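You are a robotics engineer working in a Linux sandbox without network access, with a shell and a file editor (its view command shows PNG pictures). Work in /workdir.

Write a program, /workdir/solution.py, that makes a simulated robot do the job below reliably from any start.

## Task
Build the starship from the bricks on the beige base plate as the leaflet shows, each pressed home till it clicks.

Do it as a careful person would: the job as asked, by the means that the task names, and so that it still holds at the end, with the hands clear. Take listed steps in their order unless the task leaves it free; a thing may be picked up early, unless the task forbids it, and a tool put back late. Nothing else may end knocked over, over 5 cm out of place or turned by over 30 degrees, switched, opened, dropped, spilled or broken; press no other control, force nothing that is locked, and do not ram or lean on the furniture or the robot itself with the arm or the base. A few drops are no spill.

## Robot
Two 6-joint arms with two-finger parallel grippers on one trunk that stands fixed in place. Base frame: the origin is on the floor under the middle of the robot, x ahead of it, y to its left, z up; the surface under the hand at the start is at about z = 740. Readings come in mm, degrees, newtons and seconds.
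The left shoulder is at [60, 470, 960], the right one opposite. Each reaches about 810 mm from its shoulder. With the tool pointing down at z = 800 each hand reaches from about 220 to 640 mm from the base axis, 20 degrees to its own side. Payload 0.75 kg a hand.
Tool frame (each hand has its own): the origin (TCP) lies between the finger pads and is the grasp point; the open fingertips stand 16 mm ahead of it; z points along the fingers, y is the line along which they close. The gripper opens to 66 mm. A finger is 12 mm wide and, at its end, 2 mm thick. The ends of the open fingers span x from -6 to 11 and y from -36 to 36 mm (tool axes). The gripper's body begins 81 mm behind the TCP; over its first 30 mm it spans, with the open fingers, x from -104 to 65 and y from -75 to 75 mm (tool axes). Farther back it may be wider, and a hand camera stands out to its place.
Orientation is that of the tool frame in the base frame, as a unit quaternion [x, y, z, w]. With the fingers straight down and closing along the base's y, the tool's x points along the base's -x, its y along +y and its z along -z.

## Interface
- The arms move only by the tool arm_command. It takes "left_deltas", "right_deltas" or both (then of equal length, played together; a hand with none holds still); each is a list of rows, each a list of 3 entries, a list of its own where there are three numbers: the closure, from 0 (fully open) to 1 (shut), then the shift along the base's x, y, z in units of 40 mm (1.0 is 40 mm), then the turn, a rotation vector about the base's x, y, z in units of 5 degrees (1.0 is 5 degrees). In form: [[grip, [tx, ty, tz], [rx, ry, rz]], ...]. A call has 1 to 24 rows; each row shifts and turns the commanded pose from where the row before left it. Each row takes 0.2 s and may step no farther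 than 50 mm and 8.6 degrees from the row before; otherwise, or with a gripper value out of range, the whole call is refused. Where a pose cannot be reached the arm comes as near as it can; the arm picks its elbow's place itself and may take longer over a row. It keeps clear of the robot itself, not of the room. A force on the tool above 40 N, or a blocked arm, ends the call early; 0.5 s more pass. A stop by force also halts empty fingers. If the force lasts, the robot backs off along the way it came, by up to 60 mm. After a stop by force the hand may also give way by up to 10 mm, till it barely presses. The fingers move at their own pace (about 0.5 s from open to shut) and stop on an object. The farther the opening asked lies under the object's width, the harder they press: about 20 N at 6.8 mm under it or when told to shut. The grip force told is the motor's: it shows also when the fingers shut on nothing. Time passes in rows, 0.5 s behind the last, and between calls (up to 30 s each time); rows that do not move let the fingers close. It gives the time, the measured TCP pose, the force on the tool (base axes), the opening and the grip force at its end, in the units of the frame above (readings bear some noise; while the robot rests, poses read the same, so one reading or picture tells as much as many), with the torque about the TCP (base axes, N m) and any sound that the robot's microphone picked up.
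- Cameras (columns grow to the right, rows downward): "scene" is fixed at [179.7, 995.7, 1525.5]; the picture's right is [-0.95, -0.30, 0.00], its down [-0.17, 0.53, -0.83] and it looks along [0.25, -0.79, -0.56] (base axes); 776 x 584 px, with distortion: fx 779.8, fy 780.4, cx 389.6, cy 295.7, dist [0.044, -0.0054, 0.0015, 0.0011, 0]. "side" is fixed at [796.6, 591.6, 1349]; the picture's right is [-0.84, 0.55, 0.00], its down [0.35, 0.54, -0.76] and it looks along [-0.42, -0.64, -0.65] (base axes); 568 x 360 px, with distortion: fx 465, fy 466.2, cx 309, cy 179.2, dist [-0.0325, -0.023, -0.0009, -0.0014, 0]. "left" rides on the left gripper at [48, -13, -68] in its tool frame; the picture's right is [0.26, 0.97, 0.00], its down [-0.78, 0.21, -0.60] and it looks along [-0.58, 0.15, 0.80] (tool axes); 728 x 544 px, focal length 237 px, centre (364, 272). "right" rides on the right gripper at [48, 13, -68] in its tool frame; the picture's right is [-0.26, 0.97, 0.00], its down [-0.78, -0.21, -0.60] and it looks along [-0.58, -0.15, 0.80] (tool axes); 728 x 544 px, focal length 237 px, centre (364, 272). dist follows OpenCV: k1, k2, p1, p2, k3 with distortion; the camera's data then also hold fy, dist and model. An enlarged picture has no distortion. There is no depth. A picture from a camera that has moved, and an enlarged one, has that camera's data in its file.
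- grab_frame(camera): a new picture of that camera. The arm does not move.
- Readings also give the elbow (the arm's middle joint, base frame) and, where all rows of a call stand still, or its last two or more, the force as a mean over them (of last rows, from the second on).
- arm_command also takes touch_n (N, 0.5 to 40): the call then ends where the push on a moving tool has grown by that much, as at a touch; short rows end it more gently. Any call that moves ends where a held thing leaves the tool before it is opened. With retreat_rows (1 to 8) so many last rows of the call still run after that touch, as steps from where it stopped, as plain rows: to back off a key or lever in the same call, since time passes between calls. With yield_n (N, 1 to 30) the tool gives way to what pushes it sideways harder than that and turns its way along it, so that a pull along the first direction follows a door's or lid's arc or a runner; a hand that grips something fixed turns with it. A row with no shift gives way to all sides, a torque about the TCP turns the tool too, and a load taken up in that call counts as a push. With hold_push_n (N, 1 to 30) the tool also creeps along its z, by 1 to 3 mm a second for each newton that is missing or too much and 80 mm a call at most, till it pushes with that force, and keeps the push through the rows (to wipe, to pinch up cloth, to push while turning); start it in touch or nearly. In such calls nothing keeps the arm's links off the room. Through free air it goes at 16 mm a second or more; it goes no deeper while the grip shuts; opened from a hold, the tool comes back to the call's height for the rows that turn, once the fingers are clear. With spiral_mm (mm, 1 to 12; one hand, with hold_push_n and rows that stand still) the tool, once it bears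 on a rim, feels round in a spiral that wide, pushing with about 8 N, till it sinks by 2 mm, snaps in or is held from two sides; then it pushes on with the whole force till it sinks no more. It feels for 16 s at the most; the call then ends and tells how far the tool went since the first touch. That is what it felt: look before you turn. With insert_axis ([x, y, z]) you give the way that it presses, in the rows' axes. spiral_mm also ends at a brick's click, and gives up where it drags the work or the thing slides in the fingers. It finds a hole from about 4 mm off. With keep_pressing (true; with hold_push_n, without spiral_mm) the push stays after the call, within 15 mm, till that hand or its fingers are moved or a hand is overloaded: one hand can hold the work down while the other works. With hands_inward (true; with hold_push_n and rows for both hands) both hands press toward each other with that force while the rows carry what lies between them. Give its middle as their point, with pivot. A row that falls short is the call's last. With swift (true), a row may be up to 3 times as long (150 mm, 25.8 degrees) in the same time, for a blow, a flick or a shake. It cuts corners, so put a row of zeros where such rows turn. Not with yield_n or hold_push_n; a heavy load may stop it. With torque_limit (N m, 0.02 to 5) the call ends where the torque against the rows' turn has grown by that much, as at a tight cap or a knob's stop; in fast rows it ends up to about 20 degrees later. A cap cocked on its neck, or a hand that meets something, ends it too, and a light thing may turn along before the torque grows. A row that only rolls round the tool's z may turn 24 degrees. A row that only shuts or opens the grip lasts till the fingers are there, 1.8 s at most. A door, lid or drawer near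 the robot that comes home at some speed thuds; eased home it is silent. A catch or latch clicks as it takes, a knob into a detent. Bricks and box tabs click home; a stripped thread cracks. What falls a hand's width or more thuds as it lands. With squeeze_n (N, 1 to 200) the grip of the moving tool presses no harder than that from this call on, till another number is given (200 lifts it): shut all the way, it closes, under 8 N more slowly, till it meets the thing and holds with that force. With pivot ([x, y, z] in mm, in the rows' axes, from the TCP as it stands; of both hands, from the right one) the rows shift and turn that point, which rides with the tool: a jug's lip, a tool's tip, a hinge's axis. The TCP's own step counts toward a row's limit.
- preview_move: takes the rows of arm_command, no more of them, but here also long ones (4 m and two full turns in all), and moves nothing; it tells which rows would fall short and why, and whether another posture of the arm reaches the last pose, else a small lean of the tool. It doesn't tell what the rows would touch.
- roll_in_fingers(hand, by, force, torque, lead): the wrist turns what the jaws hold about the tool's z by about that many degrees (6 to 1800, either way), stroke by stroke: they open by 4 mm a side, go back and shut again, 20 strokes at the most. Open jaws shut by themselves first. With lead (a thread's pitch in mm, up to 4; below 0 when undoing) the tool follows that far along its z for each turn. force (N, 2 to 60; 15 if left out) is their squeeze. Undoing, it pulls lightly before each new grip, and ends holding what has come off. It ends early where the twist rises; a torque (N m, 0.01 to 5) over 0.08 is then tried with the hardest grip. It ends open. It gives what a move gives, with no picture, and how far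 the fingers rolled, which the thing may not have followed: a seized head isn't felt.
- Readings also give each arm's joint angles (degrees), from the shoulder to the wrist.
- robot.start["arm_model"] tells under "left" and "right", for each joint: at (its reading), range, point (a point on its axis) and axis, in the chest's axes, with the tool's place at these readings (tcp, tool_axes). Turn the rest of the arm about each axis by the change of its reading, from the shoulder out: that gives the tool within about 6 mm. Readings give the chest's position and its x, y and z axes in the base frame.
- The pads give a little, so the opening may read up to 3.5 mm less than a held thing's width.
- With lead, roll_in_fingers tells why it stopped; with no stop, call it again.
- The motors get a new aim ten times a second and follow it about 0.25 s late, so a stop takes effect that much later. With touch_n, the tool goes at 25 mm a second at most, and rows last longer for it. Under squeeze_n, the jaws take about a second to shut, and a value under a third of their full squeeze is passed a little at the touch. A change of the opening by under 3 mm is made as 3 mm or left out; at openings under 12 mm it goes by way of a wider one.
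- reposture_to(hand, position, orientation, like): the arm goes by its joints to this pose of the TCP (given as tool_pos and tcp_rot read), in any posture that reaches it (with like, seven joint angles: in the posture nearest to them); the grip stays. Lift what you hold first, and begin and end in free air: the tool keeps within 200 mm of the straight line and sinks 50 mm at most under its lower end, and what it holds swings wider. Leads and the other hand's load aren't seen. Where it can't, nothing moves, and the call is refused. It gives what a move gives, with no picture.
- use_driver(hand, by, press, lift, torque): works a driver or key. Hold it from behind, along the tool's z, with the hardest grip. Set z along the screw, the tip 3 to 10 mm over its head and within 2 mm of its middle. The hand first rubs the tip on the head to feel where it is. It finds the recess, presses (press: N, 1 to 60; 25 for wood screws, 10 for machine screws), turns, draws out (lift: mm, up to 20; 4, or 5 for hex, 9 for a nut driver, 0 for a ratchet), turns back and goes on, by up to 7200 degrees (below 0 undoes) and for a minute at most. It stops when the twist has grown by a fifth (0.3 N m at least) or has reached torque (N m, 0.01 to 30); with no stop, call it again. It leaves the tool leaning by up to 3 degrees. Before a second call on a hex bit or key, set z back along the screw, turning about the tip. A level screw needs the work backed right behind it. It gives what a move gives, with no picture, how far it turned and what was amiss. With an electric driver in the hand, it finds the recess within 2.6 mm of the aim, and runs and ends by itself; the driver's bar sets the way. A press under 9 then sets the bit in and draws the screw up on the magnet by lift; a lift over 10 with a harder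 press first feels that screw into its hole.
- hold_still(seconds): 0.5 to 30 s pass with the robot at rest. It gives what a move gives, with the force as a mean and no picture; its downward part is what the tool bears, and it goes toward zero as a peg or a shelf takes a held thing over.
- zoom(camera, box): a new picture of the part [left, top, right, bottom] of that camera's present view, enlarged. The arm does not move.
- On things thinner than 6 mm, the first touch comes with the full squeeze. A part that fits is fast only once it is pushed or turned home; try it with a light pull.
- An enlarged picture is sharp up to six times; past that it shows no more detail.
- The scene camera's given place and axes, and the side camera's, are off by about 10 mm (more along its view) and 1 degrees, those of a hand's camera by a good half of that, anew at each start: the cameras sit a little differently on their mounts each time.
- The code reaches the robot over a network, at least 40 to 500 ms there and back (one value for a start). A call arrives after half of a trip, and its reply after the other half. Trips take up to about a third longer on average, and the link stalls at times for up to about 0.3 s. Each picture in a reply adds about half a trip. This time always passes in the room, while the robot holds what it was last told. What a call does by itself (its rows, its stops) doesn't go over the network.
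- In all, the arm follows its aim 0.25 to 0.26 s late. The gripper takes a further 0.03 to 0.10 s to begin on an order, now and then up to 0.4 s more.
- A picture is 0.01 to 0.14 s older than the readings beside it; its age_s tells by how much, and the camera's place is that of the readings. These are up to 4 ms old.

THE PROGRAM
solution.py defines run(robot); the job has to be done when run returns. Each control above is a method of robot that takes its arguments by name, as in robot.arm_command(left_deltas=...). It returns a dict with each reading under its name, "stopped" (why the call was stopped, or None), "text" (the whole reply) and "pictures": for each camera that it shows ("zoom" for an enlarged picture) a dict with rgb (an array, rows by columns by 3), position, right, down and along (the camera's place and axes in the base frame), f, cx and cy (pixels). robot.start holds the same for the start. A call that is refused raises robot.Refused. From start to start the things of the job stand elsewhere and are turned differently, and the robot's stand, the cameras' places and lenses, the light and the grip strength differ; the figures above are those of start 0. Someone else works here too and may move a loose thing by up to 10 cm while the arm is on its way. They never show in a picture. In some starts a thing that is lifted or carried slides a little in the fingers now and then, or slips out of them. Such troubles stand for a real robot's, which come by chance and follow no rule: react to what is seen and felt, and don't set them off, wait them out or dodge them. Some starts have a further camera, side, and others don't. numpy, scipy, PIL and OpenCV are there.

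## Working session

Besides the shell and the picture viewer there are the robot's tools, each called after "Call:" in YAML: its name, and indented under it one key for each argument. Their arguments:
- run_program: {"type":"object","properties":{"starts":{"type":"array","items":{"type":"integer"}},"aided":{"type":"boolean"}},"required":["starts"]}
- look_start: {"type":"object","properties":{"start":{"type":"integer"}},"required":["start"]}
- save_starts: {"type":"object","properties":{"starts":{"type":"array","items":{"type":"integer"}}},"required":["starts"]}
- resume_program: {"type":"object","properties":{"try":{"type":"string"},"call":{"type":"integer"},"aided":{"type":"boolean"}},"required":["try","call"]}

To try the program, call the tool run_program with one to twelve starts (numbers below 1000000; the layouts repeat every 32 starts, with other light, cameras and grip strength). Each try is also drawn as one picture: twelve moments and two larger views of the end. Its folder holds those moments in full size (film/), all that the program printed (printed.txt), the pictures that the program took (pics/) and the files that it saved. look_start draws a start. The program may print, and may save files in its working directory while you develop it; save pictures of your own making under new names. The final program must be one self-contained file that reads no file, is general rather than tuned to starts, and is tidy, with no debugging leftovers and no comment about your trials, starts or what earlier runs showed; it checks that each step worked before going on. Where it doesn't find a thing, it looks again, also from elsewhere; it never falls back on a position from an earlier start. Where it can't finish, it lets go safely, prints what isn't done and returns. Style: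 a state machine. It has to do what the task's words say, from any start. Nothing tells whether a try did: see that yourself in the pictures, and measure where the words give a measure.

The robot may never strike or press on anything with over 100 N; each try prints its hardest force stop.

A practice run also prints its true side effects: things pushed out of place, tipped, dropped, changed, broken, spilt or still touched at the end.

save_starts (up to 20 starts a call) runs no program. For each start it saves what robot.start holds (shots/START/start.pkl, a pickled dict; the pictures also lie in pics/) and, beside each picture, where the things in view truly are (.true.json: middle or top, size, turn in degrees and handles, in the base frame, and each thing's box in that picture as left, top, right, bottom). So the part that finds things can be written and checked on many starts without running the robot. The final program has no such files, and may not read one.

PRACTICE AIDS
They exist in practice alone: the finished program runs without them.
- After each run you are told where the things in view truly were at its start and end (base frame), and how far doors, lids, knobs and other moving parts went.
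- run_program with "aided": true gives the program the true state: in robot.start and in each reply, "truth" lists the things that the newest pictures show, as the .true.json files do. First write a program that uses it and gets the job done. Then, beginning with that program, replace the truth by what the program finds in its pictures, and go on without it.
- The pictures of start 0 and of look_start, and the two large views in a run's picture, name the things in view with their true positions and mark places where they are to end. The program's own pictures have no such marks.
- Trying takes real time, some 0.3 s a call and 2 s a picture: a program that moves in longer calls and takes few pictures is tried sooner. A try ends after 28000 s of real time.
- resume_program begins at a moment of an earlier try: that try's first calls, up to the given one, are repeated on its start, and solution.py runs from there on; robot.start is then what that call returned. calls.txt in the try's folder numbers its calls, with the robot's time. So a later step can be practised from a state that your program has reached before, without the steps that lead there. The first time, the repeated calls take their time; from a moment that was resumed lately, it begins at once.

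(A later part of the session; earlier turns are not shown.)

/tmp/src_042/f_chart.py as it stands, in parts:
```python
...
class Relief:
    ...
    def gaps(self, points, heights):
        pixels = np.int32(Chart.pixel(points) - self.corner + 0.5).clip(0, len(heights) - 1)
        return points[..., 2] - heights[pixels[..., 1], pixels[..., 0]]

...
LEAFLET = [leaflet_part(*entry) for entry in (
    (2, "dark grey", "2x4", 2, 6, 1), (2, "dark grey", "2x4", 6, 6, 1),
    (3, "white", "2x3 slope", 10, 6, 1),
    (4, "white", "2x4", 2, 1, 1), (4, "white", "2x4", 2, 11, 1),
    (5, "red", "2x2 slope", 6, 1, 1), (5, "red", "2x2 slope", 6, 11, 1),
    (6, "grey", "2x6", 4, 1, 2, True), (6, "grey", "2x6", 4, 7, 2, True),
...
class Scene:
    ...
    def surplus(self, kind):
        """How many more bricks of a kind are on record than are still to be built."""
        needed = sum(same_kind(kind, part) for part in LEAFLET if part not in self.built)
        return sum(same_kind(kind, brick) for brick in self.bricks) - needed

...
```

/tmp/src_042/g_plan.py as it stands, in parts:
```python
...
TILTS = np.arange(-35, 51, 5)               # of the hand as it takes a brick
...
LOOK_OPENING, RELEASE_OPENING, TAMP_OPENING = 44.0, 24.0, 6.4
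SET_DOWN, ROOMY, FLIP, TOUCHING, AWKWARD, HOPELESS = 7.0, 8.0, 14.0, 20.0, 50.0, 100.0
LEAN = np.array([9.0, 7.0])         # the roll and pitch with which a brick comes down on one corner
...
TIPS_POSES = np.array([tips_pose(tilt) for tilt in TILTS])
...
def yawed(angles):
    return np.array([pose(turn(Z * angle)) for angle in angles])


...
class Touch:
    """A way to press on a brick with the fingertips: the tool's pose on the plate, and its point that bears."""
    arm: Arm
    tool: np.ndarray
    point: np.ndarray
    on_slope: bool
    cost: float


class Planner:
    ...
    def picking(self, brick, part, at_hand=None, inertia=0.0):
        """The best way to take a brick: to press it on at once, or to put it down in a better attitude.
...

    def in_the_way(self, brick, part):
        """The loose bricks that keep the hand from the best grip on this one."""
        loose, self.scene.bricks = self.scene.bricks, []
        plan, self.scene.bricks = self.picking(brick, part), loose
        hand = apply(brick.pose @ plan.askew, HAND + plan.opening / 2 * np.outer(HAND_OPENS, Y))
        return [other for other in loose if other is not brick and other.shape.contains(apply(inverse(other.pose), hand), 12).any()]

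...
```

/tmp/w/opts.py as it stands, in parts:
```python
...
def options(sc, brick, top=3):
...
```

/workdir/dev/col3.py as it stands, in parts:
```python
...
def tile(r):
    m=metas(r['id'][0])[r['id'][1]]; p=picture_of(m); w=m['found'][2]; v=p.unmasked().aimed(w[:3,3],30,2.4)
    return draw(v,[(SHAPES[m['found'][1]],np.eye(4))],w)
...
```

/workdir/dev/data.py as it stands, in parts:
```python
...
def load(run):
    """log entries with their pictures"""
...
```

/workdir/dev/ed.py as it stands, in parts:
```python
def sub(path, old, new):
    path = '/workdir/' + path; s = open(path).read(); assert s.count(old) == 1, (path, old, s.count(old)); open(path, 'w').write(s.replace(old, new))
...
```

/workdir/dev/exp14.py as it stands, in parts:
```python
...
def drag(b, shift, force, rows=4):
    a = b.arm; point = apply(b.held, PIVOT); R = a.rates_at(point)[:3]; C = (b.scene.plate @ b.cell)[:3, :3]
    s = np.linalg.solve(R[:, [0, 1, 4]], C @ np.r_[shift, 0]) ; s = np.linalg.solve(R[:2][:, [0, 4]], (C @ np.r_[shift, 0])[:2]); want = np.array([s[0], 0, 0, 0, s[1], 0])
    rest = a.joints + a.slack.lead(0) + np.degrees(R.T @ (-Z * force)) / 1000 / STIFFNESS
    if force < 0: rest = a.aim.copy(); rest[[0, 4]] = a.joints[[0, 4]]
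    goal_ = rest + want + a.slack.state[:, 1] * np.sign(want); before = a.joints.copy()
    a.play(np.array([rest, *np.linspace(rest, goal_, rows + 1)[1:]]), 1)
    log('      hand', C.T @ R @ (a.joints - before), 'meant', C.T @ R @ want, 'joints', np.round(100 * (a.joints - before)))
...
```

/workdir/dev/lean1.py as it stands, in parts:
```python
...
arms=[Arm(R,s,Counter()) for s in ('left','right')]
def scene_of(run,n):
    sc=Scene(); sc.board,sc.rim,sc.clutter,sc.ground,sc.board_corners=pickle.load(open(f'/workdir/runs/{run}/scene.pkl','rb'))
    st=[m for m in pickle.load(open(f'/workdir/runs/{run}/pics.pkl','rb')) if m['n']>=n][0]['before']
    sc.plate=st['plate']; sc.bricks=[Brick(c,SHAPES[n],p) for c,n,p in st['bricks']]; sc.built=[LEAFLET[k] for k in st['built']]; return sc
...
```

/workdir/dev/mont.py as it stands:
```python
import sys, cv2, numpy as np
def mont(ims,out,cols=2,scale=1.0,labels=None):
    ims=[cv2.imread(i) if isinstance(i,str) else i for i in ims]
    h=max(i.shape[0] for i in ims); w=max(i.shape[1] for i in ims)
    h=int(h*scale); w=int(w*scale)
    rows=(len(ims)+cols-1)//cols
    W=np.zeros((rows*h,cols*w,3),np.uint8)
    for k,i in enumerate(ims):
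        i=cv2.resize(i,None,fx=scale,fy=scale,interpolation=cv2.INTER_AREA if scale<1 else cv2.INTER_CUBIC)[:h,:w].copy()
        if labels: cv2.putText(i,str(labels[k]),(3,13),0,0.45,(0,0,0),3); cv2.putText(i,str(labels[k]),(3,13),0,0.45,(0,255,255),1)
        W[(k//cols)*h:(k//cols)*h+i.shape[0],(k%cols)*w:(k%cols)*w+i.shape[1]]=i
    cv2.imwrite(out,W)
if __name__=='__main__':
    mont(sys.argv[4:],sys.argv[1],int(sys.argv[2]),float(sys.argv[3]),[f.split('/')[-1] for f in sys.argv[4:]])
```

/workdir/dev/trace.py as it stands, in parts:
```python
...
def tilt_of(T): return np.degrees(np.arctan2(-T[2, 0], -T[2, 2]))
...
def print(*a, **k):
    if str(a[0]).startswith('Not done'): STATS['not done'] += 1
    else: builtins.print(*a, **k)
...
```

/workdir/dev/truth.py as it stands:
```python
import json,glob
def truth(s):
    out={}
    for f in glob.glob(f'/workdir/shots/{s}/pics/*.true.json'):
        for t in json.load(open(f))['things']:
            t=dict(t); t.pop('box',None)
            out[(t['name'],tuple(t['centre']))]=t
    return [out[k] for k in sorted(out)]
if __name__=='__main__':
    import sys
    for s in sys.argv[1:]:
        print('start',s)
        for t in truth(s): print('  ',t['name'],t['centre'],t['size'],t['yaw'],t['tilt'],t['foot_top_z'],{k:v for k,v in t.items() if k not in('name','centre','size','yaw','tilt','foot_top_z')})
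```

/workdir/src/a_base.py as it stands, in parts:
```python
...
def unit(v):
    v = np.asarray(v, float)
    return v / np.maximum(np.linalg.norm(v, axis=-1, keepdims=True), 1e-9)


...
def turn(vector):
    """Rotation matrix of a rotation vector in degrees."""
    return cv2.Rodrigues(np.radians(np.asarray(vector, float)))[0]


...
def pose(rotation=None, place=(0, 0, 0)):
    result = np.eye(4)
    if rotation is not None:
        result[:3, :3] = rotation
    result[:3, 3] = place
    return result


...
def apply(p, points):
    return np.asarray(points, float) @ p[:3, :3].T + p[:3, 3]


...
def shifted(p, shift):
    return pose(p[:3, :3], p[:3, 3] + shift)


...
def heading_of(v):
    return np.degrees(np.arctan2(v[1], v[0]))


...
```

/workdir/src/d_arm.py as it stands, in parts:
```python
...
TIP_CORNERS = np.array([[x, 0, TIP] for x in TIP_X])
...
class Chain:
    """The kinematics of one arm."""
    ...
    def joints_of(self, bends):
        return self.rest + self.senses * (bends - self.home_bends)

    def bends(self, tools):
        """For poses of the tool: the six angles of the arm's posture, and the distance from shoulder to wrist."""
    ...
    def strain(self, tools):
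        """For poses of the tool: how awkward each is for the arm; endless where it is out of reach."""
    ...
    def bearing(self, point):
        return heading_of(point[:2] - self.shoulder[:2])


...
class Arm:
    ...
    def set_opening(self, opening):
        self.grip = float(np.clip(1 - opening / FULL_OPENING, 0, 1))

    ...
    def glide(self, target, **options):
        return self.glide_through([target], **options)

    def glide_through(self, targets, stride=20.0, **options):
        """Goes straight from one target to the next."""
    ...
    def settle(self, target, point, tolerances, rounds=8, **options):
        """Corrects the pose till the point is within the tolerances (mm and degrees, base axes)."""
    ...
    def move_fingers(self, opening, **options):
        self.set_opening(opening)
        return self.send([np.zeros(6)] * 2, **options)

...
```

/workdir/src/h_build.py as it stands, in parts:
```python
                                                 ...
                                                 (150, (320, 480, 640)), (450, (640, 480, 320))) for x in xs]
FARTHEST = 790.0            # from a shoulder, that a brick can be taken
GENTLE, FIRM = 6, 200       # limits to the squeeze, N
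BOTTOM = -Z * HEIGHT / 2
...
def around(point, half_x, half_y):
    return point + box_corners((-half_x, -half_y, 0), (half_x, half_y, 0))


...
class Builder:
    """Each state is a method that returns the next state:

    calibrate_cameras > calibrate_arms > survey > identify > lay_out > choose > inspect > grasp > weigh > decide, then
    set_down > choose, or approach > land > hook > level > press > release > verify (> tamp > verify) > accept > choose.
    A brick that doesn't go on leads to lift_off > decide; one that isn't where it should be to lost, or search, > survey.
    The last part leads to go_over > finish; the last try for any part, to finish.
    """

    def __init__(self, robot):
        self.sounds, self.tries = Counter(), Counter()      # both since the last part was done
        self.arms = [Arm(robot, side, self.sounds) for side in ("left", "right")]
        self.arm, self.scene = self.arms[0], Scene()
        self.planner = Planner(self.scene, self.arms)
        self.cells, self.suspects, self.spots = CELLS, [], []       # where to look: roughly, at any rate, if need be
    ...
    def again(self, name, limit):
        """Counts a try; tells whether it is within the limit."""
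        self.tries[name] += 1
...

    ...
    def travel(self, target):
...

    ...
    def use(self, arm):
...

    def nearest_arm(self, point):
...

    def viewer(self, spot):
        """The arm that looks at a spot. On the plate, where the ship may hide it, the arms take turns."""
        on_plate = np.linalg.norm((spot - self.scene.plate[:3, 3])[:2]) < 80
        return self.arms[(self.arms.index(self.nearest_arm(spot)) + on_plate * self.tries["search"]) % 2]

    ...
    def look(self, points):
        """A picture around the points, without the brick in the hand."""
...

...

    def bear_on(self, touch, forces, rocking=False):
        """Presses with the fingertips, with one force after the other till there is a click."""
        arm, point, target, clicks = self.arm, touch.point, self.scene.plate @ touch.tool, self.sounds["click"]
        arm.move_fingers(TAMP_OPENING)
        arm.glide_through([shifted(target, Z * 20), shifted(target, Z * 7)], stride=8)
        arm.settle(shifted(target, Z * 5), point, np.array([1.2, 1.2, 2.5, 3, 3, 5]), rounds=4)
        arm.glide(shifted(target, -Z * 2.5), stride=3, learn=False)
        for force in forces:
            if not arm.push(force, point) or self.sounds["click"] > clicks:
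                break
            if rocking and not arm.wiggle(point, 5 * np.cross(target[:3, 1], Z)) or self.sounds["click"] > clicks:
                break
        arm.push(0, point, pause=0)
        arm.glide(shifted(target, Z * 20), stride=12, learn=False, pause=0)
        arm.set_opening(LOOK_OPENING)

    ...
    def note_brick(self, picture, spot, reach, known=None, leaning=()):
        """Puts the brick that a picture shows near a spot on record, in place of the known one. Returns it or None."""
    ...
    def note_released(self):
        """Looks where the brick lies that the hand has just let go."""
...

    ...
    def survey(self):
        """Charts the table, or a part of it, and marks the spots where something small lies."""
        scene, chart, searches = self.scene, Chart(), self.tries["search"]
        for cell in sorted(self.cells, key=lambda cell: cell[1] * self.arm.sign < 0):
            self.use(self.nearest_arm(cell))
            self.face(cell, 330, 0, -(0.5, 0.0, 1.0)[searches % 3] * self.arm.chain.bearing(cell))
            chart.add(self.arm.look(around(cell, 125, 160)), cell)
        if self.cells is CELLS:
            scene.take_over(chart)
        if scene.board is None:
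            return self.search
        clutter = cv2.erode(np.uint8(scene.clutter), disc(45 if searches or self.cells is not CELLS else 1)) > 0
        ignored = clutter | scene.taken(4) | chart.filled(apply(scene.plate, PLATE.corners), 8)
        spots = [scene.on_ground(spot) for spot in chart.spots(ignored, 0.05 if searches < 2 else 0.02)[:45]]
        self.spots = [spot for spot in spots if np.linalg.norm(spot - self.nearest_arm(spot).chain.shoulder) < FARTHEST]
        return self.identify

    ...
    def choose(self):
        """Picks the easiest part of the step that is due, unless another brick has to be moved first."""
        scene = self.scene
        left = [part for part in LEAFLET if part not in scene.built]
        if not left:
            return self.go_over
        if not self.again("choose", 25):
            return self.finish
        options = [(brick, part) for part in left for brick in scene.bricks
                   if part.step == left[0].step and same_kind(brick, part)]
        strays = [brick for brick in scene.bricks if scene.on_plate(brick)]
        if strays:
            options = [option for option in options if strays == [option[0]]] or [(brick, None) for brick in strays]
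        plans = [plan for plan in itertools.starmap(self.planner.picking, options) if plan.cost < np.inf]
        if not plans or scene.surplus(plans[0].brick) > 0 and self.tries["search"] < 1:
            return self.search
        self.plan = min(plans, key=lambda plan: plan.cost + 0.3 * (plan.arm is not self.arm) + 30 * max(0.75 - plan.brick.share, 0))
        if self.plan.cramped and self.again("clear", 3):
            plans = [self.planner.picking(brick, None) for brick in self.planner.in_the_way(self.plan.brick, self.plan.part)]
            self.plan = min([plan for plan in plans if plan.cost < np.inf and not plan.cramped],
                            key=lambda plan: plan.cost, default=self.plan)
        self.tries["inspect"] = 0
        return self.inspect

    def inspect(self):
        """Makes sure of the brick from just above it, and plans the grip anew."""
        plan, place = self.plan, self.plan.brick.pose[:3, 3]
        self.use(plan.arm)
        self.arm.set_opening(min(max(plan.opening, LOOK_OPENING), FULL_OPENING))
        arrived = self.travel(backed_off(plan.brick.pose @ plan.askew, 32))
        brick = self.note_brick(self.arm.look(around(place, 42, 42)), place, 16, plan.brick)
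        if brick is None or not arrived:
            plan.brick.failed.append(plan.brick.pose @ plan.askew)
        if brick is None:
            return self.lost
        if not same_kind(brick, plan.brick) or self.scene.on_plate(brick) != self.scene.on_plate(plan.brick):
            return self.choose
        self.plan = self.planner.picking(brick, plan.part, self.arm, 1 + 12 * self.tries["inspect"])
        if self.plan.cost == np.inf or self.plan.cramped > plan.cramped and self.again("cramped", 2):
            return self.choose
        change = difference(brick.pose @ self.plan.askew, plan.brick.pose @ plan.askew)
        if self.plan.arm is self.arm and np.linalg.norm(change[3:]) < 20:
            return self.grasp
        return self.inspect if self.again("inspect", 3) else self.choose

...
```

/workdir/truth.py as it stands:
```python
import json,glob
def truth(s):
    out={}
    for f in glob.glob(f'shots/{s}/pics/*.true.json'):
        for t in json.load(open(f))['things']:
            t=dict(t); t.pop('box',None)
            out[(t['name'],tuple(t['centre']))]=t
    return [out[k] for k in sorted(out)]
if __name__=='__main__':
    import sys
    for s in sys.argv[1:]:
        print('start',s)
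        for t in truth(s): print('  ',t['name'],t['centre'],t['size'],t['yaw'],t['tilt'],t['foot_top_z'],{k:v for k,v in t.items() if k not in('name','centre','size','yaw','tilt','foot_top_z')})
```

```bash
cd /workdir; grep -h -m3 "plan" runs/042_start213/log.txt | cut -c1-250; cat dev/trace.py | cut -c1-260 | sed -n 1,140p; cat dev/guard.py | cut -c1-200
```

```text
# ---- development only: logging ----
import pickle, time, traceback
np.set_printoptions(precision=1, suppress=True, linewidth=220)
LOG = open('log.txt', 'w'); PICS = []; T0 = time.time(); CALLS = [0]; TAG = ['']; B = [None]; STATS = Counter()
STOP_AFTER = 99; SNAPS = {}; RESUME = None
def log(*a):
    print('[%d]' % CALLS[0], *a, file=LOG); LOG.flush()
def wrap_(cls, name):
    def deco(f):
        inner = getattr(cls, name)
        def g(self, *a, **k): return f(inner, self, *a, **k)
        g.__name__ = name; setattr(cls, name, g)
    return deco
def bname(b): return '%s %s' % (b.colour, b.shape.name)
def tilt_of(T): return np.degrees(np.arctan2(-T[2, 0], -T[2, 2]))
def scene_state():
    b = B[0]; s = b.scene
    return dict(plate=s.plate, built=[LEAFLET.index(p) for p in s.built], bricks=[(k.colour, k.shape.name, k.pose) for k in s.bricks], held=b.held, cell=b.cell, loaded=b.arm.loaded,
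                brick=b.plan and (b.plan.brick.colour, b.plan.brick.shape.name, b.plan.brick.pose))
@wrap_(Arm, 'zoom')
def _(inner, self, box):
    p = inner(self, box)
    PICS.append(dict(n=CALLS[0], side=self.side, focal=p.focal, centre=p.centre, camera=p.camera, tool=self.tool, opening=self.opening,
                     joints=self.joints.copy(), offsets=self.offsets.copy(), mount=self.mount.copy(), tag=TAG[0], before=scene_state()))
    return p
@wrap_(Arm, 'note')
def _(inner, self, reply):
    if reply is not self.robot.start: CALLS[0] += 1
    inner(self, reply)
    if reply.get('heard'): log('     HEARD', reply['heard'])
    if reply.get('stopped'): log('     STOPPED', reply['stopped'][:110]); STATS['stop'] += 1
    extra = {k: v for k, v in reply.items() if not k.startswith(('left', 'right', 'chest', 'text', 'time', 'truth', 'pictures', 'arm_model', 'heard', 'stop')) and v}
    if extra: log('     reply', str(extra)[:300])
    for line in reply.get('text', '').split('\n'):
        key = ''.join(c for c in line[:40] if c.isalpha())
        if key not in SEEN or 'short' in line or 'reach' in line: SEEN.add(key); log('     text', line[:200])
SEEN = set()
@wrap_(Arm, 'travel')
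def _(inner, self, target, *a):
    r = inner(self, target, *a); m = self.miss(target, TIPS)
    if np.linalg.norm(m[:3]) > 6 or np.linalg.norm(m[3:]) > 3: log('     travel miss', m, 'joints', self.joints.round())
    return r
@wrap_(Arm, 'settle')
def _(inner, self, target, point, *a, **k):
    n = CALLS[0]; r = inner(self, target, point, *a, **k); log('   settle', r, CALLS[0] - n, self.miss(target, point)); return r
@wrap_(Arm, 'push')
def _(inner, self, force, *a, **k):
    r = inner(self, force, *a, **k); log('   push', force, 'F', self.reading('force')); return r
@wrap_(Arm, 'slide')
def _(inner, self, point, shift):
    j, P = self.joints, apply(self.tool, point); r = inner(self, point, shift); b = B[0]; C = (b.scene.plate @ b.cell)[:3, :3] * np.r_[b.corner, 1]
    log('      slide meant', (shift @ C)[:2], 'got', (apply(self.tool, point) - P) @ C, 'joints', np.int32(100 * (self.joints - j))); return r
MOVES = []
@wrap_(Arm, 'follow')
def _(inner, self, path, **kw):
    start, st = self.joints.copy(), self.slack.state.copy(); r = inner(self, path, **kw)
    MOVES.append(dict(n=CALLS[0], side=self.side, start=start, path=np.array(path), aim=self.aim.copy(), end=self.joints.copy(), kw=kw, ok=r, slack=st, tag=TAG[0], F=self.reading('force'), loaded=self.loaded)); return r
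@wrap_(Planner, 'low_corners')
def _(inner, self, arm, held, part, cell):
    r = inner(self, arm, held, part, cell); T = self.scene.plate @ cell @ inverse(held)
    log('   corners', [tuple(map(int, c)) for c in r], 'tilt %d heading %d bearing %d' % (tilt_of(T), heading_of(-T[:3, 0]), arm.chain.bearing(T[:3, 3])), 'J', arm.joints_for(T).round(), 'away', (self.scene.away_from_neighbour(part) @ cell[:3, :2]).round()); r
@wrap_(Arm, 'calibrate_camera')
def _(inner, self):
    r = inner(self); log('   camera', r, difference(self.mount, self.told_mount)); return r
@wrap_(Scene, 'identify')
def _(inner, self, picture, spot, reach, known=None, leaning=()):
    t = time.process_time(); r = inner(self, picture, spot, reach, known, leaning); m = next(m for m in PICS[::-1] if m['camera'] is picture.camera and m['centre'][0] == picture.centre[0] and m['focal'] == picture.focal)
    m.update(spot=spot, reach=reach, found=r and (r.colour, r.shape.name, r.pose))
    log('   id', m['n'], spot.round(), 'none' if r is None else '%s %.2f %s down %s' % (bname(r), r.share, r.pose[:3, 3] - spot, -r.pose[2, :3]), '%.1fs' % (time.process_time() - t))
    return r
@wrap_(Builder, 'track')
def _(inner, self, picture, guess):
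    old = self.scene.plate; r = inner(self, picture, guess); f = rate_pose(picture, self.scene.parts(), self.scene.plate)
    C, K = (np.eye(4), (1, 1)) if self.corner is None else (self.cell, self.corner)
    d = difference(self.scene.plate @ C, old @ C); d[:3] = d[:3] @ ((old @ C)[:3, :3] * np.r_[K, 1])
    PICS[-1].update(plate=self.scene.plate); TRACK[0] = 'pl %.2f %.2f %s' % (f.share, f.outline, d[[0, 1, 2, 5]]) + (' LOST' * (not r))
    return r
TRACK = ['']
@wrap_(Builder, 'measure_hold')
def _(inner, self, guesses=(), blockers=()):
    old = self.held; r = inner(self, guesses, blockers); PICS[-1].update(fit=self.arm.tool @ self.held); d = difference(self.held, old)
    if guesses or not r or np.abs(d).max() > 0: log('   hold', r, '%.2f' % self.plan.brick.share, d, 'y %.2f' % self.held[1, 3], 'w', self.arm.opening, self.arm.reading('grip_force'))
    return r
@wrap_(Seat, '__init__')
def _(inner, s, place, where, eye):
    inner(s, place, where, eye); b = B[0]; PICS[-1].update(fit=where); o = s.offset(pivot_of(b.plan.brick.shape, b.corner)) * np.r_[b.corner, 1]
    log('   %-8s out [%.2f %.2f] h %.2f' % (TAG[0], *o), 'rot', turn_of(s.pose[:3, :3]), 'mid h %.2f mis %.2f' % (s.height, s.misfit(1.0)) if s.tilt < 6 else '', 'b %.2f' % b.plan.brick.share, TRACK[0], 'Fz', b.arm.reading('force')[2])
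@wrap_(Builder, 'pry')
def _(inner, self):
    log('   PRY'); inner(self); log('   pried F', self.arm.reading('force'), 'w', self.arm.opening)
@wrap_(Builder, 'lifts_plate')
def _(inner, self):
    z = self.arm.tool[2, 3]; r = inner(self); log('   TUG', r, TRACK[0], 'z %.1f' % (self.arm.tool[2, 3] - z)); STATS['tug'] += r; return r
@wrap_(Arm, 'swing')
def _(inner, self, target):
    if self.aim_guessed: log('     resync')
    return inner(self, target)
@wrap_(Arm, 'wiggle')
def _(inner, self, *a):
    r = inner(self, *a); log('   wiggle F', self.reading('force')); return r
@wrap_(Arm, 'move_fingers')
def _(inner, self, opening, **k):
    r = inner(self, opening, **k)
    if TAG[0] == 'grasp' and 'squeeze_n' in k: log('   close', k['squeeze_n'], self.opening, self.reading('grip_force'), 't=%.1f' % self.reply['time'], 'width %.1f' % np.ptp(B[0].plan.brick.shape.extremes @ B[0].plan.held[:3, 1]), 'axis', B[0].plan.held[:3, 1]
    elif k.get('squeeze_n', 200) < 200: log('   DRAG', self.opening, self.reading('grip_force'), difference(B[0].home, B[0].scene.plate))
    return r
@wrap_(Planner, 'tampings')
def _(inner, self, arm, part, cell, others):
    r = inner(self, arm, part, cell, others); k = B[0].tries['tamp']
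    if k < len(r): log('   tamping %d/%d' % (k + 1, len(r)), 'at', apply(inverse(cell) @ r[k][0].tool, r[k][0].point), 'tilt %d' % tilt_of(r[k][0].tool), 'turn', arm.miss(self.scene.plate @ r[k][0].tool, r[k][0].point)[3:])
    return r
@wrap_(Planner, 'last_touch')
def _(inner, self, part, at_hand):
    r = inner(self, part, at_hand)
    if r: log('   last touch', part, r.arm.side, 'cost %.1f' % r.cost, 'tilt %d' % tilt_of(r.tool), 't=%d' % at_hand.reply['time'], 'drift', difference(self.scene.plate, B[0].home)[[0, 1, 5]])
    return r
@wrap_(Builder, 'hover')
def _(inner, self, touch):
    r = inner(self, touch); log('   hover', r, TRACK[0]); return r
@wrap_(Builder, 'find_plate')
def _(inner, self):
    old = self.scene.plate; r = inner(self); log('   find_plate', r is not None, difference(self.scene.plate, old)); return r
@wrap_(Planner, 'setting_down')
def _(inner, self, arm, *a):
    r = inner(self, arm, *a); log('   setting_down %.1f' % r[0], r[1][:3, 3].round(), 'tilt %d heading %d' % (tilt_of(r[1]), heading_of(-r[1][:3, 0]))); return r
def traced(name):
    @wrap_(Builder, name)
    def _(inner, self):
        B[0] = self; TAG[0] = name; STATS[name] += 1; p = self.plan; info = ''; SNAPS.setdefault(CALLS[0], (name, freeze(self)))
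        if name in ('inspect', 'grasp'):
            T = p.brick.pose @ p.askew
            info = '%s for %s at %s: %s cost %.1f%s tilt %d heading %d twist %d opening %d' % (bname(p.brick), p.part and p.part.step, p.brick.pose[:3, 3].round(), p.arm.side, p.cost, '!' * int(p.cramped), tilt_of(T), heading_of(-T[:3, 0]), np.linalg.norm(diff
            if name == 'grasp': info += ' corr %s' % self.correction
        if name == 'approach': info = 'cost %.1f' % self.planner.placing(self.arm, inverse(self.held)[None], p.part)[0][0]
        if name == 'choose':
            info = 'built %d, loose %d' % (len(self.scene.built), len(self.scene.bricks))
            if self.home is not None: info += ' drift %s' % difference(self.scene.plate, self.home)[[0, 1, 5]]
            if len(self.scene.built) >= STOP_AFTER: return self.finish

# ---- development only: abort guards ----
TIME_LIMIT = 4200.0
PROGRESS = [0, 0]
@wrap_(Builder, 'find_plate')
def _(inner, self):
    r = inner(self)
    if r is None: raise RuntimeError('plate lost')
    return r
@wrap_(Builder, 'again')
def _(inner, self, name, limit):
    t, n = self.arm.reply['time'], len(self.scene.built)
    if n > PROGRESS[0]: PROGRESS[:] = n, t
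    if t - PROGRESS[1] > (800 if n else 1100): raise RuntimeError('no progress')
    return inner(self, name, limit)
```

```bash
cd /workdir; sed -n '140,200p' dev/trace.py | cut -c1-240; echo; for f in runs/03[5-9]*/log.txt runs/04*/log.txt; do grep -H -E "INSPECT.*cost ([7-9][0-9]|[1-9][0-9][0-9])\." $f | sed 's/runs.//; s/.log.txt//' | cut -c1-200; done | head -50; cat dev/exp43.py | head -40; python3 - <<'EOF'
import sys; sys.path.insert(0,'/workdir/dev')
import os; os.chdir('/workdir/dev')
from env import *
for k in (6,301):
    st=pickle.load(open('/workdir/shots/%d/start.pkl'%k,'rb')); c=Chain(st,'right'); print(c.shoulder,c.upper,c.fore,c.wrist)
EOF
```

```text
            if len(self.scene.built) >= STOP_AFTER: return self.finish
        if name == 'survey': info = '%s %s' % (self.arms[0].offsets, self.arms[1].offsets)
        if name == 'accept': info = str(dict(self.sounds))
        if name not in ('hook', 'level', 'press', 'verify', 'weigh', 'decide'): log(name.upper(), 't=%d' % self.arm.reply['time'], info)
        try: r = inner(self)
        except Dropped: raise
        except Exception: log(traceback.format_exc()); print('EXC', name, traceback.format_exc()[-200:]); raise
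        if name == 'lay_out':
            log('   home', difference(self.home, self.scene.plate), 'cost %.1f' % self.planner.plate_cost(self.home), 'missing', [bname(p) for p in LEAFLET if sum(same_kind(p, b) for b in self.scene.bricks) < sum(same_kind(p, q) for q in LE
            s = self.scene; pickle.dump((s.board, s.rim, s.clutter, s.ground, s.board_corners), open('scene.pkl', 'wb'))
        return r
for name_ in 'calibrate_cameras calibrate_arms survey identify lay_out lost search choose inspect grasp missed weigh decide set_down dropped approach regrip land hook level press lift_off release verify tamp accept go_over recover finish'.s
import builtins
def print(*a, **k):
    if str(a[0]).startswith('Not done'): STATS['not done'] += 1
    else: builtins.print(*a, **k)
def run(robot):
    if RESUME:
        name, data, big = pickle.loads(zlib.decompress(base64.b64decode(RESUME))); b = thaw(data, big, robot); CALLS[0] = RESUME_CALL
        first = getattr(b, FIRST or name); log('resumed; joints off by', np.array(b.arm.reading('joint angles'))[Chain.MOVING] - b.arm.joints, list(robot.start))
        def once(): del b.calibrate_cameras; return first()
        b.calibrate_cameras = once
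    else: b = Builder(robot)
    B[0] = b
    try: b.run()
    except Exception: log(traceback.format_exc()); print('CRASH', traceback.format_exc()[-300:])
    finally:
        pickle.dump((SNAPS, zlib.compress(pickle.dumps({n: getattr(b.scene, n) for n in BIG}))), open('snaps.pkl', 'wb')); pickle.dump(PICS, open('pics.pkl', 'wb')); pickle.dump(MOVES, open('moves.pkl', 'wb'))
        line = 'built %d t=%d real=%d ' % (len(b.scene.built), b.arm.reply['time'], time.time() - T0) + ' '.join('%s=%d' % (k, STATS[k]) for k in 'grasp missed set_down dropped lost search regrip land hook level press lift_off tug tamp stop
        log(line); print(line)

036_start112:[1381] INSPECT t=2591 red 2x2 slope for 12 at [629. 121. 740.]: left cost 82.2! tilt 29 heading -31 twist 0 opening 24
036_start112:[1539] INSPECT t=2898 white 2x3 slope for 13 at [608. -34. 752.]: right cost 111.6! tilt 29 heading -11 twist 63 opening 45
036_start112:[1558] INSPECT t=2929 white 2x3 slope for 13 at [618. -19. 745.]: right cost 114.7! tilt 50 heading 56 twist 45 opening 41
036_start112:[1577] INSPECT t=2965 white 2x3 slope for 13 at [614. -18. 745.]: right cost 115.8! tilt 49 heading 52 twist 45 opening 41
036_start112:[1591] INSPECT t=3011 white 2x3 slope for 13 at [615. -19. 745.]: right cost 124.1! tilt 50 heading 52 twist 45 opening 41
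036_start112:[1605] INSPECT t=3054 white 2x3 slope for 13 at [615. -19. 745.]: right cost 132.0! tilt 50 heading 52 twist 45 opening 41
036_start123:[1213] INSPECT t=1777 blue 2x2 slope for 11 at [460. -75. 754.]: right cost 75.7! tilt 11 heading 113 twist 0 opening 24
036_start66:[1593] INSPECT t=3038 red 2x2 slope for 12 at [621.  -6. 754.]: right cost 118.3! tilt 49 heading 31 twist 0 opening 24
036_start99:[984] INSPECT t=1582 black round for 9 at [448. -93. 760.]: right cost 88.0! tilt -34 heading -78 twist 0 opening 25
036_start99:[995] INSPECT t=1615 black round for 9 at [448. -94. 760.]: right cost 88.1! tilt -35 heading 160 twist 0 opening 24
036_start99:[1009] INSPECT t=1657 black round for 9 at [448. -94. 760.]: right cost 88.8! tilt 34 heading 121 twist 0 opening 25
036_start99:[1022] INSPECT t=1695 black round for 9 at [448. -94. 760.]: right cost 90.3! tilt 44 heading -29 twist 0 opening 24
036_start99:[1034] INSPECT t=1732 black round for 9 at [448. -94. 760.]: right cost 90.9! tilt -19 heading 115 twist 0 opening 25
036_start99:[1059] INSPECT t=1790 black round for 9 at [456. -86. 759.]: right cost 83.7! tilt 0 heading 89 twist 0 opening 24
036_start99:[1067] INSPECT t=1814 black round for 9 at [456. -85. 760.]: right cost 105.6! tilt -19 heading -42 twist 0 opening 25
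036_start99:[1086] INSPECT t=1860 black round for 9 at [459. -82. 760.]: left cost 114.0! tilt 44 heading -80 twist 0 opening 24
036_start99:[1100] INSPECT t=1901 black round for 9 at [458. -82. 760.]: right cost 115.7! tilt 45 heading 85 twist 0 opening 24
037_start145:[123] INSPECT t=229 red 2x4 for None at [642.  29. 754.]: left cost 105.8! tilt 50 heading -39 twist 14 opening 44
037_start39:[109] INSPECT t=216 red 2x2 slope for None at [627.  20. 748.]: left cost 76.0 tilt 44 heading -46 twist 0 opening 20
037_start39:[123] INSPECT t=238 red 2x2 slope for None at [628.  16. 749.]: left cost 169.8! tilt 39 heading 1 twist 37 opening 31
037_start48:[176] INSPECT t=349 red 2x2 slope for None at [645. 125. 742.]: left cost 129.3! tilt 40 heading -9 twist 15 opening 28
037_start48:[215] INSPECT t=407 red 2x2 slope for None at [653. 113. 743.]: left cost 208.3! tilt -40 heading 176 twist 14 opening 28
037_start48:[218] INSPECT t=418 red 2x2 slope for None at [652. 113. 743.]: left cost 199.3! tilt 49 heading -3 twist 14 opening 28
037_start49:[124] INSPECT t=225 red 2x4 for None at [642.  28. 754.]: left cost 106.1! tilt 50 heading -39 twist 14 opening 44
037_start71:[151] INSPECT t=334 red 2x2 slope for None at [630.  17. 748.]: left cost 140.5! tilt 50 heading -47 twist 14 opening 23
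037_start71:[164] INSPECT t=356 red 2x2 slope for None at [629.   8. 748.]: left cost 159.0! tilt 50 heading -33 twist 14 opening 23
037_start71:[176] INSPECT t=376 red 2x2 slope for None at [630.   9. 748.]: left cost 170.5! tilt 50 heading -36 twist 0 opening 20
037_start80:[168] INSPECT t=341 red 2x2 slope for None at [643. 146. 740.]: left cost 91.2! tilt 34 heading -42 twist 0 opening 24
037_start81:[118] INSPECT t=263 red 2x4 for None at [641.  28. 754.]: left cost 104.8! tilt 50 heading -39 twist 14 opening 44
038_start103:[92] INSPECT t=182 red 2x2 slope for None at [629.  19. 748.]: left cost 72.5 tilt 45 heading -47 twist 14 opening 23
038_start39:[94] INSPECT t=195 red 2x2 slope for None at [627.  19. 748.]: left cost 70.3 tilt 44 heading -47 twist 14 opening 23
038_start45:[134] INSPECT t=290 dark grey 2x4 for None at [635.   9. 746.]: left cost 189.5! tilt 49 heading -46 twist 45 opening 41
038_start7:[94] INSPECT t=191 red 2x2 slope for None at [628.  19. 748.]: left cost 70.3 tilt 44 heading -47 twist 15 opening 23
038_start71:[106] INSPECT t=225 red 2x2 slope for None at [629.  19. 748.]: left cost 72.7 tilt 45 heading -46 twist 15 opening 23
038_start71:[152] INSPECT t=351 red 2x2 slope for None at [630.  17. 748.]: left cost 142.2! tilt 49 heading -47 twist 15 opening 23
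039_start135:[1034] INSPECT t=1731 red 2x2 slope for 12 at [629.  19. 748.]: left cost 77.6 tilt 45 heading -46 twist 14 opening 23
039_start177:[913] INSPECT t=1371 red 2x4 for 10 at [642.  29. 754.]: left cost 107.8! tilt 50 heading -39 twist 14 opening 44
042_start219:[154] INSPECT t=322 dark grey 2x4 for 2 at [679. -94. 743.]: right cost 140.4! tilt 44 heading 22 twist 45 opening 41
042_start219:[189] INSPECT t=383 dark grey 2x4 for 2 at [685. -89. 743.]: right cost 197.7! tilt 49 heading 20 twist 45 opening 41

# pull test on a bridging brick that went home with "pop, click", and on the bricks beneath it
TODO = []
def pull_test(self):
    part = self.plan.part; self.scene.built.append(part); side = np.sign(part.cell[1, 3])
    TODO[:] = [part, next(p for p in LEAFLET if p.step == 4 and np.sign(p.cell[1, 3]) == side)]
    TODO.extend([p for p in self.scene.built if p.step == 6 and p is not part] + [LEAFLET[0]])
    self.sounds.clear(); self.tries.clear()
    return self.choose
def choose(self):
    B[0] = self; scene = self.scene; TAG[0] = 'choose'
    if not TODO or self.tries['pull'] >= 4: return self.finish
    self.tries['pull'] += 1
    part = TODO[0]
    if part not in scene.built: scene.built.append(part)
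    self.find_plate()
    scene.built.remove(part)
    brick = Brick(part.colour, part.shape, levelled(scene.plate) @ part.cell); scene.bricks.append(brick)
    self.plan = plan = self.planner.picking(brick, None, self.arm, 3)
    log('PULL', part, 'cost %.1f' % plan.cost)
    self.correction = (scene.plate @ part.cell - brick.pose)[:3, 3]
    self.use(plan.arm); self.arm.set_opening(44.0); self.travel(backed_off(brick.pose @ plan.askew, 32))
    return self.grasp
def missed(self):
    print('  stays on:', TODO[0], dict(self.sounds)); self.sounds.clear()
    self.let_go(24)
    if self.plan.brick in self.scene.bricks: self.scene.bricks.remove(self.plan.brick)
    return self.choose
@wrap_(Builder, 'set_down')
def _(inner, self):
    print('came off:', TODO.pop(0), dict(self.sounds)); self.sounds.clear(); self.tries['pull'] = 0
    inner(self); return self.choose
Builder.pull_test, Builder.choose, Builder.missed = pull_test, choose, missed
[  60.  -470.2  960. ] 305.8886398675179 299.9502792130723 [  -0.03    0.07 -199.73]
[  60.09 -469.98  960.  ] 305.8889538445244 299.99284040258027 [  -0.12   -0.   -199.72]
```

```bash
cd /workdir; cp -r src /tmp/src_044; cat > /tmp/edit2.py <<'EOF'
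import sys
sys.path.insert(0, "/workdir/dev")
from ed import sub
sub("src/g_plan.py", "SET_DOWN, ROOMY, FLIP, TOUCHING, AWKWARD, HOPELESS = 7.0, 8.0, 14.0, 20.0, 50.0, 100.0",
    "SET_DOWN, ROOMY, FLIP, TOUCHING, AWKWARD, HOPELESS, DESPERATE = 7.0, 8.0, 14.0, 20.0, 50.0, 100.0, 125.0")
sub("src/g_plan.py", '''    """A way to press on a brick with the fingertips: the tool's pose on the plate, and its point that bears."""''',
    '''    """A way to press on a brick with the fingertips: the tool's pose (for a built one, on the plate), and its point that bears."""''')
sub("src/g_plan.py", '''    def in_the_way(self, brick, part):''', '''    def dragging(self, brick):
        """For each arm, a way to draw a loose brick toward its shoulder with the fingertips: the touch and the shift."""
        middle, outline = apply(brick.pose, brick.shape.mass_centre), apply(brick.pose, brick.shape.outline)
        relief, top = self.scene.relief(middle, brick), self.scene.relief(middle)
        shifts = np.array([turn(Z * direction) @ X * length for direction in range(0, 360, 10) for length in (20, 35, 50)])
        surround = outline + 8 * unit((outline - middle) * (1, 1, 0))
        blocked = relief.gaps(outline + np.linspace(0, shifts, 12)[:, :, None], relief.heights).min((0, 2)) < -2.5
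        tight = relief.gaps(surround + shifts[:, None], relief.heights).min(1) < -2.5
        spots = np.vstack(np.linspace(middle, apply(brick.pose, brick.shape.corners), 4)[:3])
        spots[:, 2] -= top.gaps(spots, top.heights)
        for arm in self.arms:
            reaches = np.linalg.norm(middle + shifts - arm.chain.shoulder, axis=1) + 15 * tight + 1000 * blocked
            shift, gain = shifts[reaches.argmin()], np.linalg.norm(middle - arm.chain.shoulder) - reaches.min()
            turns = yawed(arm.chain.bearing(middle) + np.arange(-30, 31, 15))[:, None] @ TIPS_POSES[TILTS >= 10]
            tools = np.tile(turns.reshape(-1, 4, 4), (len(spots), 1, 1, 1))
            tools[..., :3, 3] = spots[:, None] - tools[..., :3, :3] @ TIP_CORNERS[1]
            astray = 0.6 * np.linalg.norm(spots - middle - 5 * unit(shift), axis=1) + 2 * (spots[:, 2].max() - spots[:, 2])
            costs, tools = (arm.chain.strain(tools) + astray[:, None]).ravel(), tools.reshape(-1, 4, 4)
            costs += np.max([relief.costs(pose(None, share * shift) @ tools, TAMP_OPENING) for share in (0, 0.5, 1)], axis=0)
            if gain > 0 and costs.min() < HOPELESS:
                yield Touch(arm, tools[costs.argmin()], TIP_CORNERS[1], False, costs.min() - gain), shift

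    def in_the_way(self, brick, part):''')
sub("src/h_build.py", '''FARTHEST = 790.0            # from a shoulder, that a brick can be taken
''', '''FAR, FARTHEST = 720.0, 800.0    # from a shoulder: where a brick gets hard to take, and where it can't be touched
''')
sub("src/h_build.py", '''    def bear_on(self, touch, forces, rocking=False):
        """Presses with the fingertips, with one force after the other till there is a click."""
        arm, point, target, clicks = self.arm, touch.point, self.scene.plate @ touch.tool, self.sounds["click"]
        arm.move_fingers(TAMP_OPENING)
        arm.glide_through([shifted(target, Z * 20), shifted(target, Z * 7)], stride=8)
        arm.settle(shifted(target, Z * 5), point, np.array([1.2, 1.2, 2.5, 3, 3, 5]), rounds=4)
        arm.glide(shifted(target, -Z * 2.5), stride=3, learn=False)
''', '''    def touch_down(self, target, point):
        """Sets the fingertips, nearly shut, on a brick's top."""
        arm = self.arm
        arm.move_fingers(TAMP_OPENING)
        arm.glide_through([shifted(target, Z * 20), shifted(target, Z * 7)], stride=8)
        arm.settle(shifted(target, Z * 5), point, np.array([1.2, 1.2, 2.5, 3, 3, 5]), rounds=4)
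        arm.glide(shifted(target, -Z * 2.5), stride=3, learn=False)

    def bear_on(self, touch, forces, rocking=False):
        """Presses with the fingertips, with one force after the other till there is a click."""
        arm, point, target, clicks = self.arm, touch.point, self.scene.plate @ touch.tool, self.sounds["click"]
        self.touch_down(target, point)
''')
sub("src/h_build.py", '''        plans = [plan for plan in itertools.starmap(self.planner.picking, options) if plan.cost < np.inf]
        if not plans or scene.surplus(plans[0].brick) > 0 and self.tries["search"] < 1:
            return self.search
        self.plan = min(plans, key=lambda plan: plan.cost + 0.3 * (plan.arm is not self.arm) + 30 * max(0.75 - plan.brick.share, 0))
''', '''        if not options or scene.surplus(options[0][0]) > 0 and self.tries["search"] < 1:
            return self.search
        self.plan = min(itertools.starmap(self.planner.picking, options),
                        key=lambda plan: plan.cost + 0.3 * (plan.arm is not self.arm) + 30 * max(0.75 - plan.brick.share, 0))
        if self.plan.cost > DESPERATE and self.reach(self.plan.brick.pose[:3, 3]) > FAR and self.again("drag", 4):
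            return self.drag
        if self.plan.cost == np.inf:
            return self.search
''')
sub("src/h_build.py", '''    def inspect(self):''', '''    def drag(self):
        """Draws a brick that lies too far off for a good grip nearer, with the fingertips on its top."""
        place, ways = self.plan.brick.pose[:3, 3], list(self.planner.dragging(self.plan.brick))
        if not ways:
            return self.choose
        touch, shift = min(ways, key=lambda way: way[0].cost)
        self.use(touch.arm)
        arm = self.arm
        arm.set_opening(LOOK_OPENING)
        self.travel(shifted(touch.tool, Z * 28))
        brick = self.note_brick(arm.look(around(place, 42, 42)), place, 16, self.plan.brick)
        if brick is None:
            return self.lost
        target = shifted(touch.tool, brick.pose[:3, 3] + self.correction - place)
        self.touch_down(target, touch.point)
        arm.glide_through([shifted(target, -Z * 7), shifted(target, shift - Z * 7)], stride=3, learn=False)
        arm.glide(shifted(target, shift + Z * 28), stride=8, learn=False)
        arm.move_fingers(LOOK_OPENING)
        self.plan.brick, brick.pose = brick, shifted(brick.pose, shift)
        return self.note_released()

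    def inspect(self):''')
sub("src/h_build.py", '''    def viewer(self, spot):''', '''    def reach(self, point):
        return min(np.linalg.norm(point - arm.chain.shoulder) for arm in self.arms)

    def viewer(self, spot):''')
sub("src/h_build.py", "if np.linalg.norm(spot - self.nearest_arm(spot).chain.shoulder) < FARTHEST]", "if self.reach(spot) < FARTHEST]")
sub("src/h_build.py", '''    A brick that doesn't go on leads to lift_off > decide; one that isn't where it should be to lost, or search, > survey.
''', '''    A brick that lies too far off leads to drag > choose; one that doesn't go on to lift_off > decide; one that isn't
    where it should be to lost, or search, > survey.
''')
sub("dev/trace.py", "choose inspect grasp", "choose drag inspect grasp")
EOF
python3 /tmp/edit2.py; cd dev; cat > far2.py <<'EOF'
from hard1 import *
sc=scene_of('039_start141',108); pl=Planner(sc,arms)
def way(b,part):
    t=time.time(); ways=list(pl.dragging(b)); dt=time.time()-t; P=b.pose
    print(b.colour,b.shape.name,P[:3,3].round(),'pick %.0f'%pl.picking(b,part).cost,'%.1fs'%dt)
    for touch,shift in ways:
        b.pose=shifted(P,shift); T=touch.tool
        print('    ',touch.arm.side,'%.1f'%touch.cost,'tilt %d head %d'%(tilt_of(T),heading_of(-T[:3,0])),'at',(apply(T,touch.point)-P[:3,3]).round(1),'stretch %d'%touch.arm.chain.bends(T)[1],'shift',shift[:2].round(),'-> %.0f'%pl.picking(b,part).cost); b.pose=P
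b=min(sc.bricks,key=lambda b:np.linalg.norm(b.pose[:2,3]-(636,66)))
for x,y,yaw in ((635,-4,88),(642,-4,88),(650,0,88),(660,0,88),(620,0,88),(640,0,0),(640,0,45),(655,40,45)):
    b.pose=pose(turn(Z*yaw)@turn(X*180),(x,y,746.6)); way(b,LEAFLET[1])
for o in sc.bricks:
    if o.pose[0,3]>580 and o is not b: way(o,None)
EOF
python3 far2.py
```

```text
dark grey 2x4 [635.  -4. 747.] pick 197 0.3s
dark grey 2x4 [642.  -4. 747.] pick inf 0.2s
dark grey 2x4 [650.   0. 747.] pick inf 0.2s
dark grey 2x4 [660.   0. 747.] pick inf 0.2s
dark grey 2x4 [620.   0. 747.] pick 183 0.2s
     left 1.7 tilt 45 head -39 at [-4.9 10.8  4.8] stretch 575 shift [ 9. 49.] -> 70
     right 13.7 tilt 45 head 55 at [ -5.6 -10.4   4.8] stretch 581 shift [  9. -49.] -> 80
dark grey 2x4 [640.   0. 747.] pick inf 0.2s
dark grey 2x4 [640.   0. 747.] pick 196 0.2s
dark grey 2x4 [655.  40. 747.] pick 176 0.2s
white 2x4 [ 585. -173.  754.] pick 11 0.3s
     right -43.9 tilt 20 head 29 at [-3.3 -4.9  6.5] stretch 531 shift [-43. -25.] -> 7
red 2x2 slope [617. 134. 748.] pick 42 0.3s
     left -9.9 tilt 29 head -31 at [-1.3  4.8  7.9] stretch 546 shift [ 9. 49.] -> 38
white 2x3 slope [589. 295. 750.] pick 9 0.3s
     left -38.6 tilt 10 head -33 at [-4.  -4.5  9.7] stretch 526 shift [-47.  17.] -> 9
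```

```bash
cd /workdir/dev; cat > far3.py <<'EOF'
from hard1 import *
import inspect as I
sc=scene_of('039_start141',108); self=pl=Planner(sc,arms)
brick=b=min(sc.bricks,key=lambda b:np.linalg.norm(b.pose[:2,3]-(636,66)))
b.pose=pose(turn(Z*88)@turn(X*180),(635,-4,746.6))
middle, outline = apply(brick.pose, brick.shape.mass_centre), apply(brick.pose, brick.shape.outline)
relief, top = self.scene.relief(middle, brick), self.scene.relief(middle)
print(middle, outline.min(0), outline.max(0))
shifts = np.array([turn(Z * direction) @ X * length for direction in range(0, 360, 10) for length in (20, 35, 50)])
blocked = relief.gaps(outline + np.linspace(0, shifts, 12)[:, :, None], relief.heights).min((0, 2)) < -2.5
print(blocked.mean())
spots = np.vstack(np.linspace(middle, apply(brick.pose, brick.shape.corners), 4)[:3])
spots[:, 2] -= top.gaps(spots, top.heights); print(spots[-8:])
arm=arms[1]
turns = yawed(arm.chain.bearing(middle) + np.arange(-30, 31, 15))[:, None] @ TIPS_POSES[TILTS >= 10]
tools = np.tile(turns.reshape(-1, 4, 4), (len(spots), 1, 1, 1))
tools[..., :3, 3] = spots[:, None] - tools[..., :3, :3] @ TIP_CORNERS[1]
print(arm.chain.bends(tools)[1].min(0).reshape(5,-1)); print(arm.chain.strain(tools).min(0).reshape(5,-1))
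print(relief.costs(tools[-1],TAMP_OPENING).reshape(5,-1))
EOF
python3 far3.py
```

```text
[635.   -4.  744.9] [626.55 -20.17 740.1 ] [643.45  12.17 751.4 ]
0.39814814814814814
[[629.37 -14.41 751.4 ]
 [629.37 -14.41 751.4 ]
 [639.89 -14.78 751.4 ]
 [639.89 -14.78 751.4 ]
 [630.11   6.78 751.4 ]
 [630.11   6.78 751.4 ]
 [640.63   6.41 751.4 ]
 [640.63   6.41 751.4 ]]
[[703.7  687.84 672.46 657.7  643.72 630.69 618.76 608.1  598.85]
 [700.64 682.77 665.32 648.44 632.34 617.18 603.16 590.47 579.31]
 [699.62 681.08 662.93 645.35 628.52 612.64 597.91 584.53 572.7 ]
 [700.7  682.9  665.51 648.71 632.67 617.58 603.63 591.01 579.91]
 [703.82 688.09 672.83 658.2  644.36 631.45 619.65 609.11 599.98]]
[[  inf   inf   inf   inf   inf   inf   inf   inf   inf]
 [  inf   inf   inf   inf   inf   inf   inf   inf   inf]
 [  inf   inf   inf   inf   inf   inf   inf   inf 26.34]
 [  inf   inf   inf   inf   inf   inf   inf   inf   inf]
 [  inf   inf   inf   inf   inf   inf   inf   inf   inf]]
[[ 0.    0.    0.    0.    0.    0.    0.    0.   69.9 ]
 [ 2.25  0.    0.    0.    0.    0.    0.    0.   69.9 ]
 [97.13  0.    0.    0.    0.    0.    0.    0.   69.9 ]
 [97.13  0.    0.    0.    0.    0.    0.    0.   69.9 ]
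 [ 1.12  0.    0.    0.    0.    0.    0.    0.   69.9 ]]
```

```bash
cd /workdir/dev; cat >> far3.py <<'EOF'
ang,st=arm.chain.bends(tools); k=st[:,25].argmin()
for j in (24,25,26): print(ang[k,j],st[k,j],arm.chain.joints_of(ang[k,j]))
print(arm.chain.range.T)
EOF
python3 far3.py | tail -5; grep -n "out of reach" /workdir/runs/04[12]*/log.txt | cut -c1-260 | head -8; grep -A22 "INSPECT t=290" /workdir/runs/038_start45/log.txt | cut -c1-200
```

```text
[38.61  5.52 18.56  0.46 36.95 -0.7 ] 597.9068170521396 [38.6  73.24 29.79  0.49 37.   -0.75]
[38.59 10.13 30.49  0.75 24.65 -0.99] 584.5279167210587 [38.59 68.63 41.71  0.77 24.69 -1.05]
[38.58 12.44 38.08  1.39 14.36 -1.64] 572.7014380803561 [38.58 66.33 49.3   1.42 14.4  -1.69]
[[-175. -104.    2. -175. -105. -175.]
 [ 175.   70.  178.  175.  126.  175.]]
[134] INSPECT t=290 dark grey 2x4 for None at [635.   9. 746.]: left cost 189.5! tilt 49 heading -46 twist 45 opening 41
[136]    id 136 [635.   9. 746.] dark grey 2x4 0.94 [-0.2  0.1  0.4] down [ 0. -0.  1.] 1.3s
[136] GRASP t=296 dark grey 2x4 for None at [635.   9. 747.]: left cost 189.9! tilt 49 heading -45 twist 45 opening 41 corr [-0.5  0.5  0.4]
[143]    settle True 1 [-0.5 -0.5 -0.6 -0.1  0.  -0.5]
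[144]    close 6 0.0 22.8 t=308.3 width 15.8 axis [ 0. -1.  0.]
[144] MISSED t=308 
[147]    id 147 [635.   9. 747.] none 4.6s
[147] LOST t=311 
[147] SURVEY t=311 [-0.6 -0.3  0.5 -0.1  1.5 -2.4] [ 0.2 -0.2  0.3  1.1 -1.2 -3.5]
[148]      resync
[151] IDENTIFY t=322 
[153]    id 153 [635.   9. 746.] none 4.4s
[155]    id 155 [654.  -4. 746.] dark grey 2x4 0.92 [ 0.2 -7.   0.7] down [-0.  0.  1.] 1.2s
[155] HARD 19 [('grey 2x6', [304.0, -115.0, 746.0], 30, False), ('red 2x2 slope', [616.0, 134.0, 748.0], 42, False)]
[155] INSPECT t=333 red 2x2 slope for None at [616. 134. 748.]: left cost 42.1 tilt 40 heading -70 twist 14 opening 23
[157]    id 157 [616. 134. 748.] red 2x2 slope 0.83 [ 1.4 -0.3  0.2] down [ 0. -1. -0.] 1.4s
[157] GRASP t=339 red 2x2 slope for None at [618. 133. 748.]: left cost 42.2 tilt 40 heading -69 twist 14 opening 23 corr [-0.1  0.2  0.2]
[163]    settle True 0 [-0.4  0.1 -0.2 -0.1 -0.1 -0.1]
[164]    close 6 11.8 3.9 t=349.6 width 11.3 axis [0. 0. 1.]
[165]      STOPPED stopped in row 2 (left hand): the held thing left the tool; the commanded pose is now the measured one
[165]      text stopped in row 2 (left hand): the held thing left the tool; the commanded pose is now the measured one
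[165]    close 200 0.0 25.8 t=350.5 width 11.3 axis [0. 0. 1.]
[165] MISSED t=350 
```

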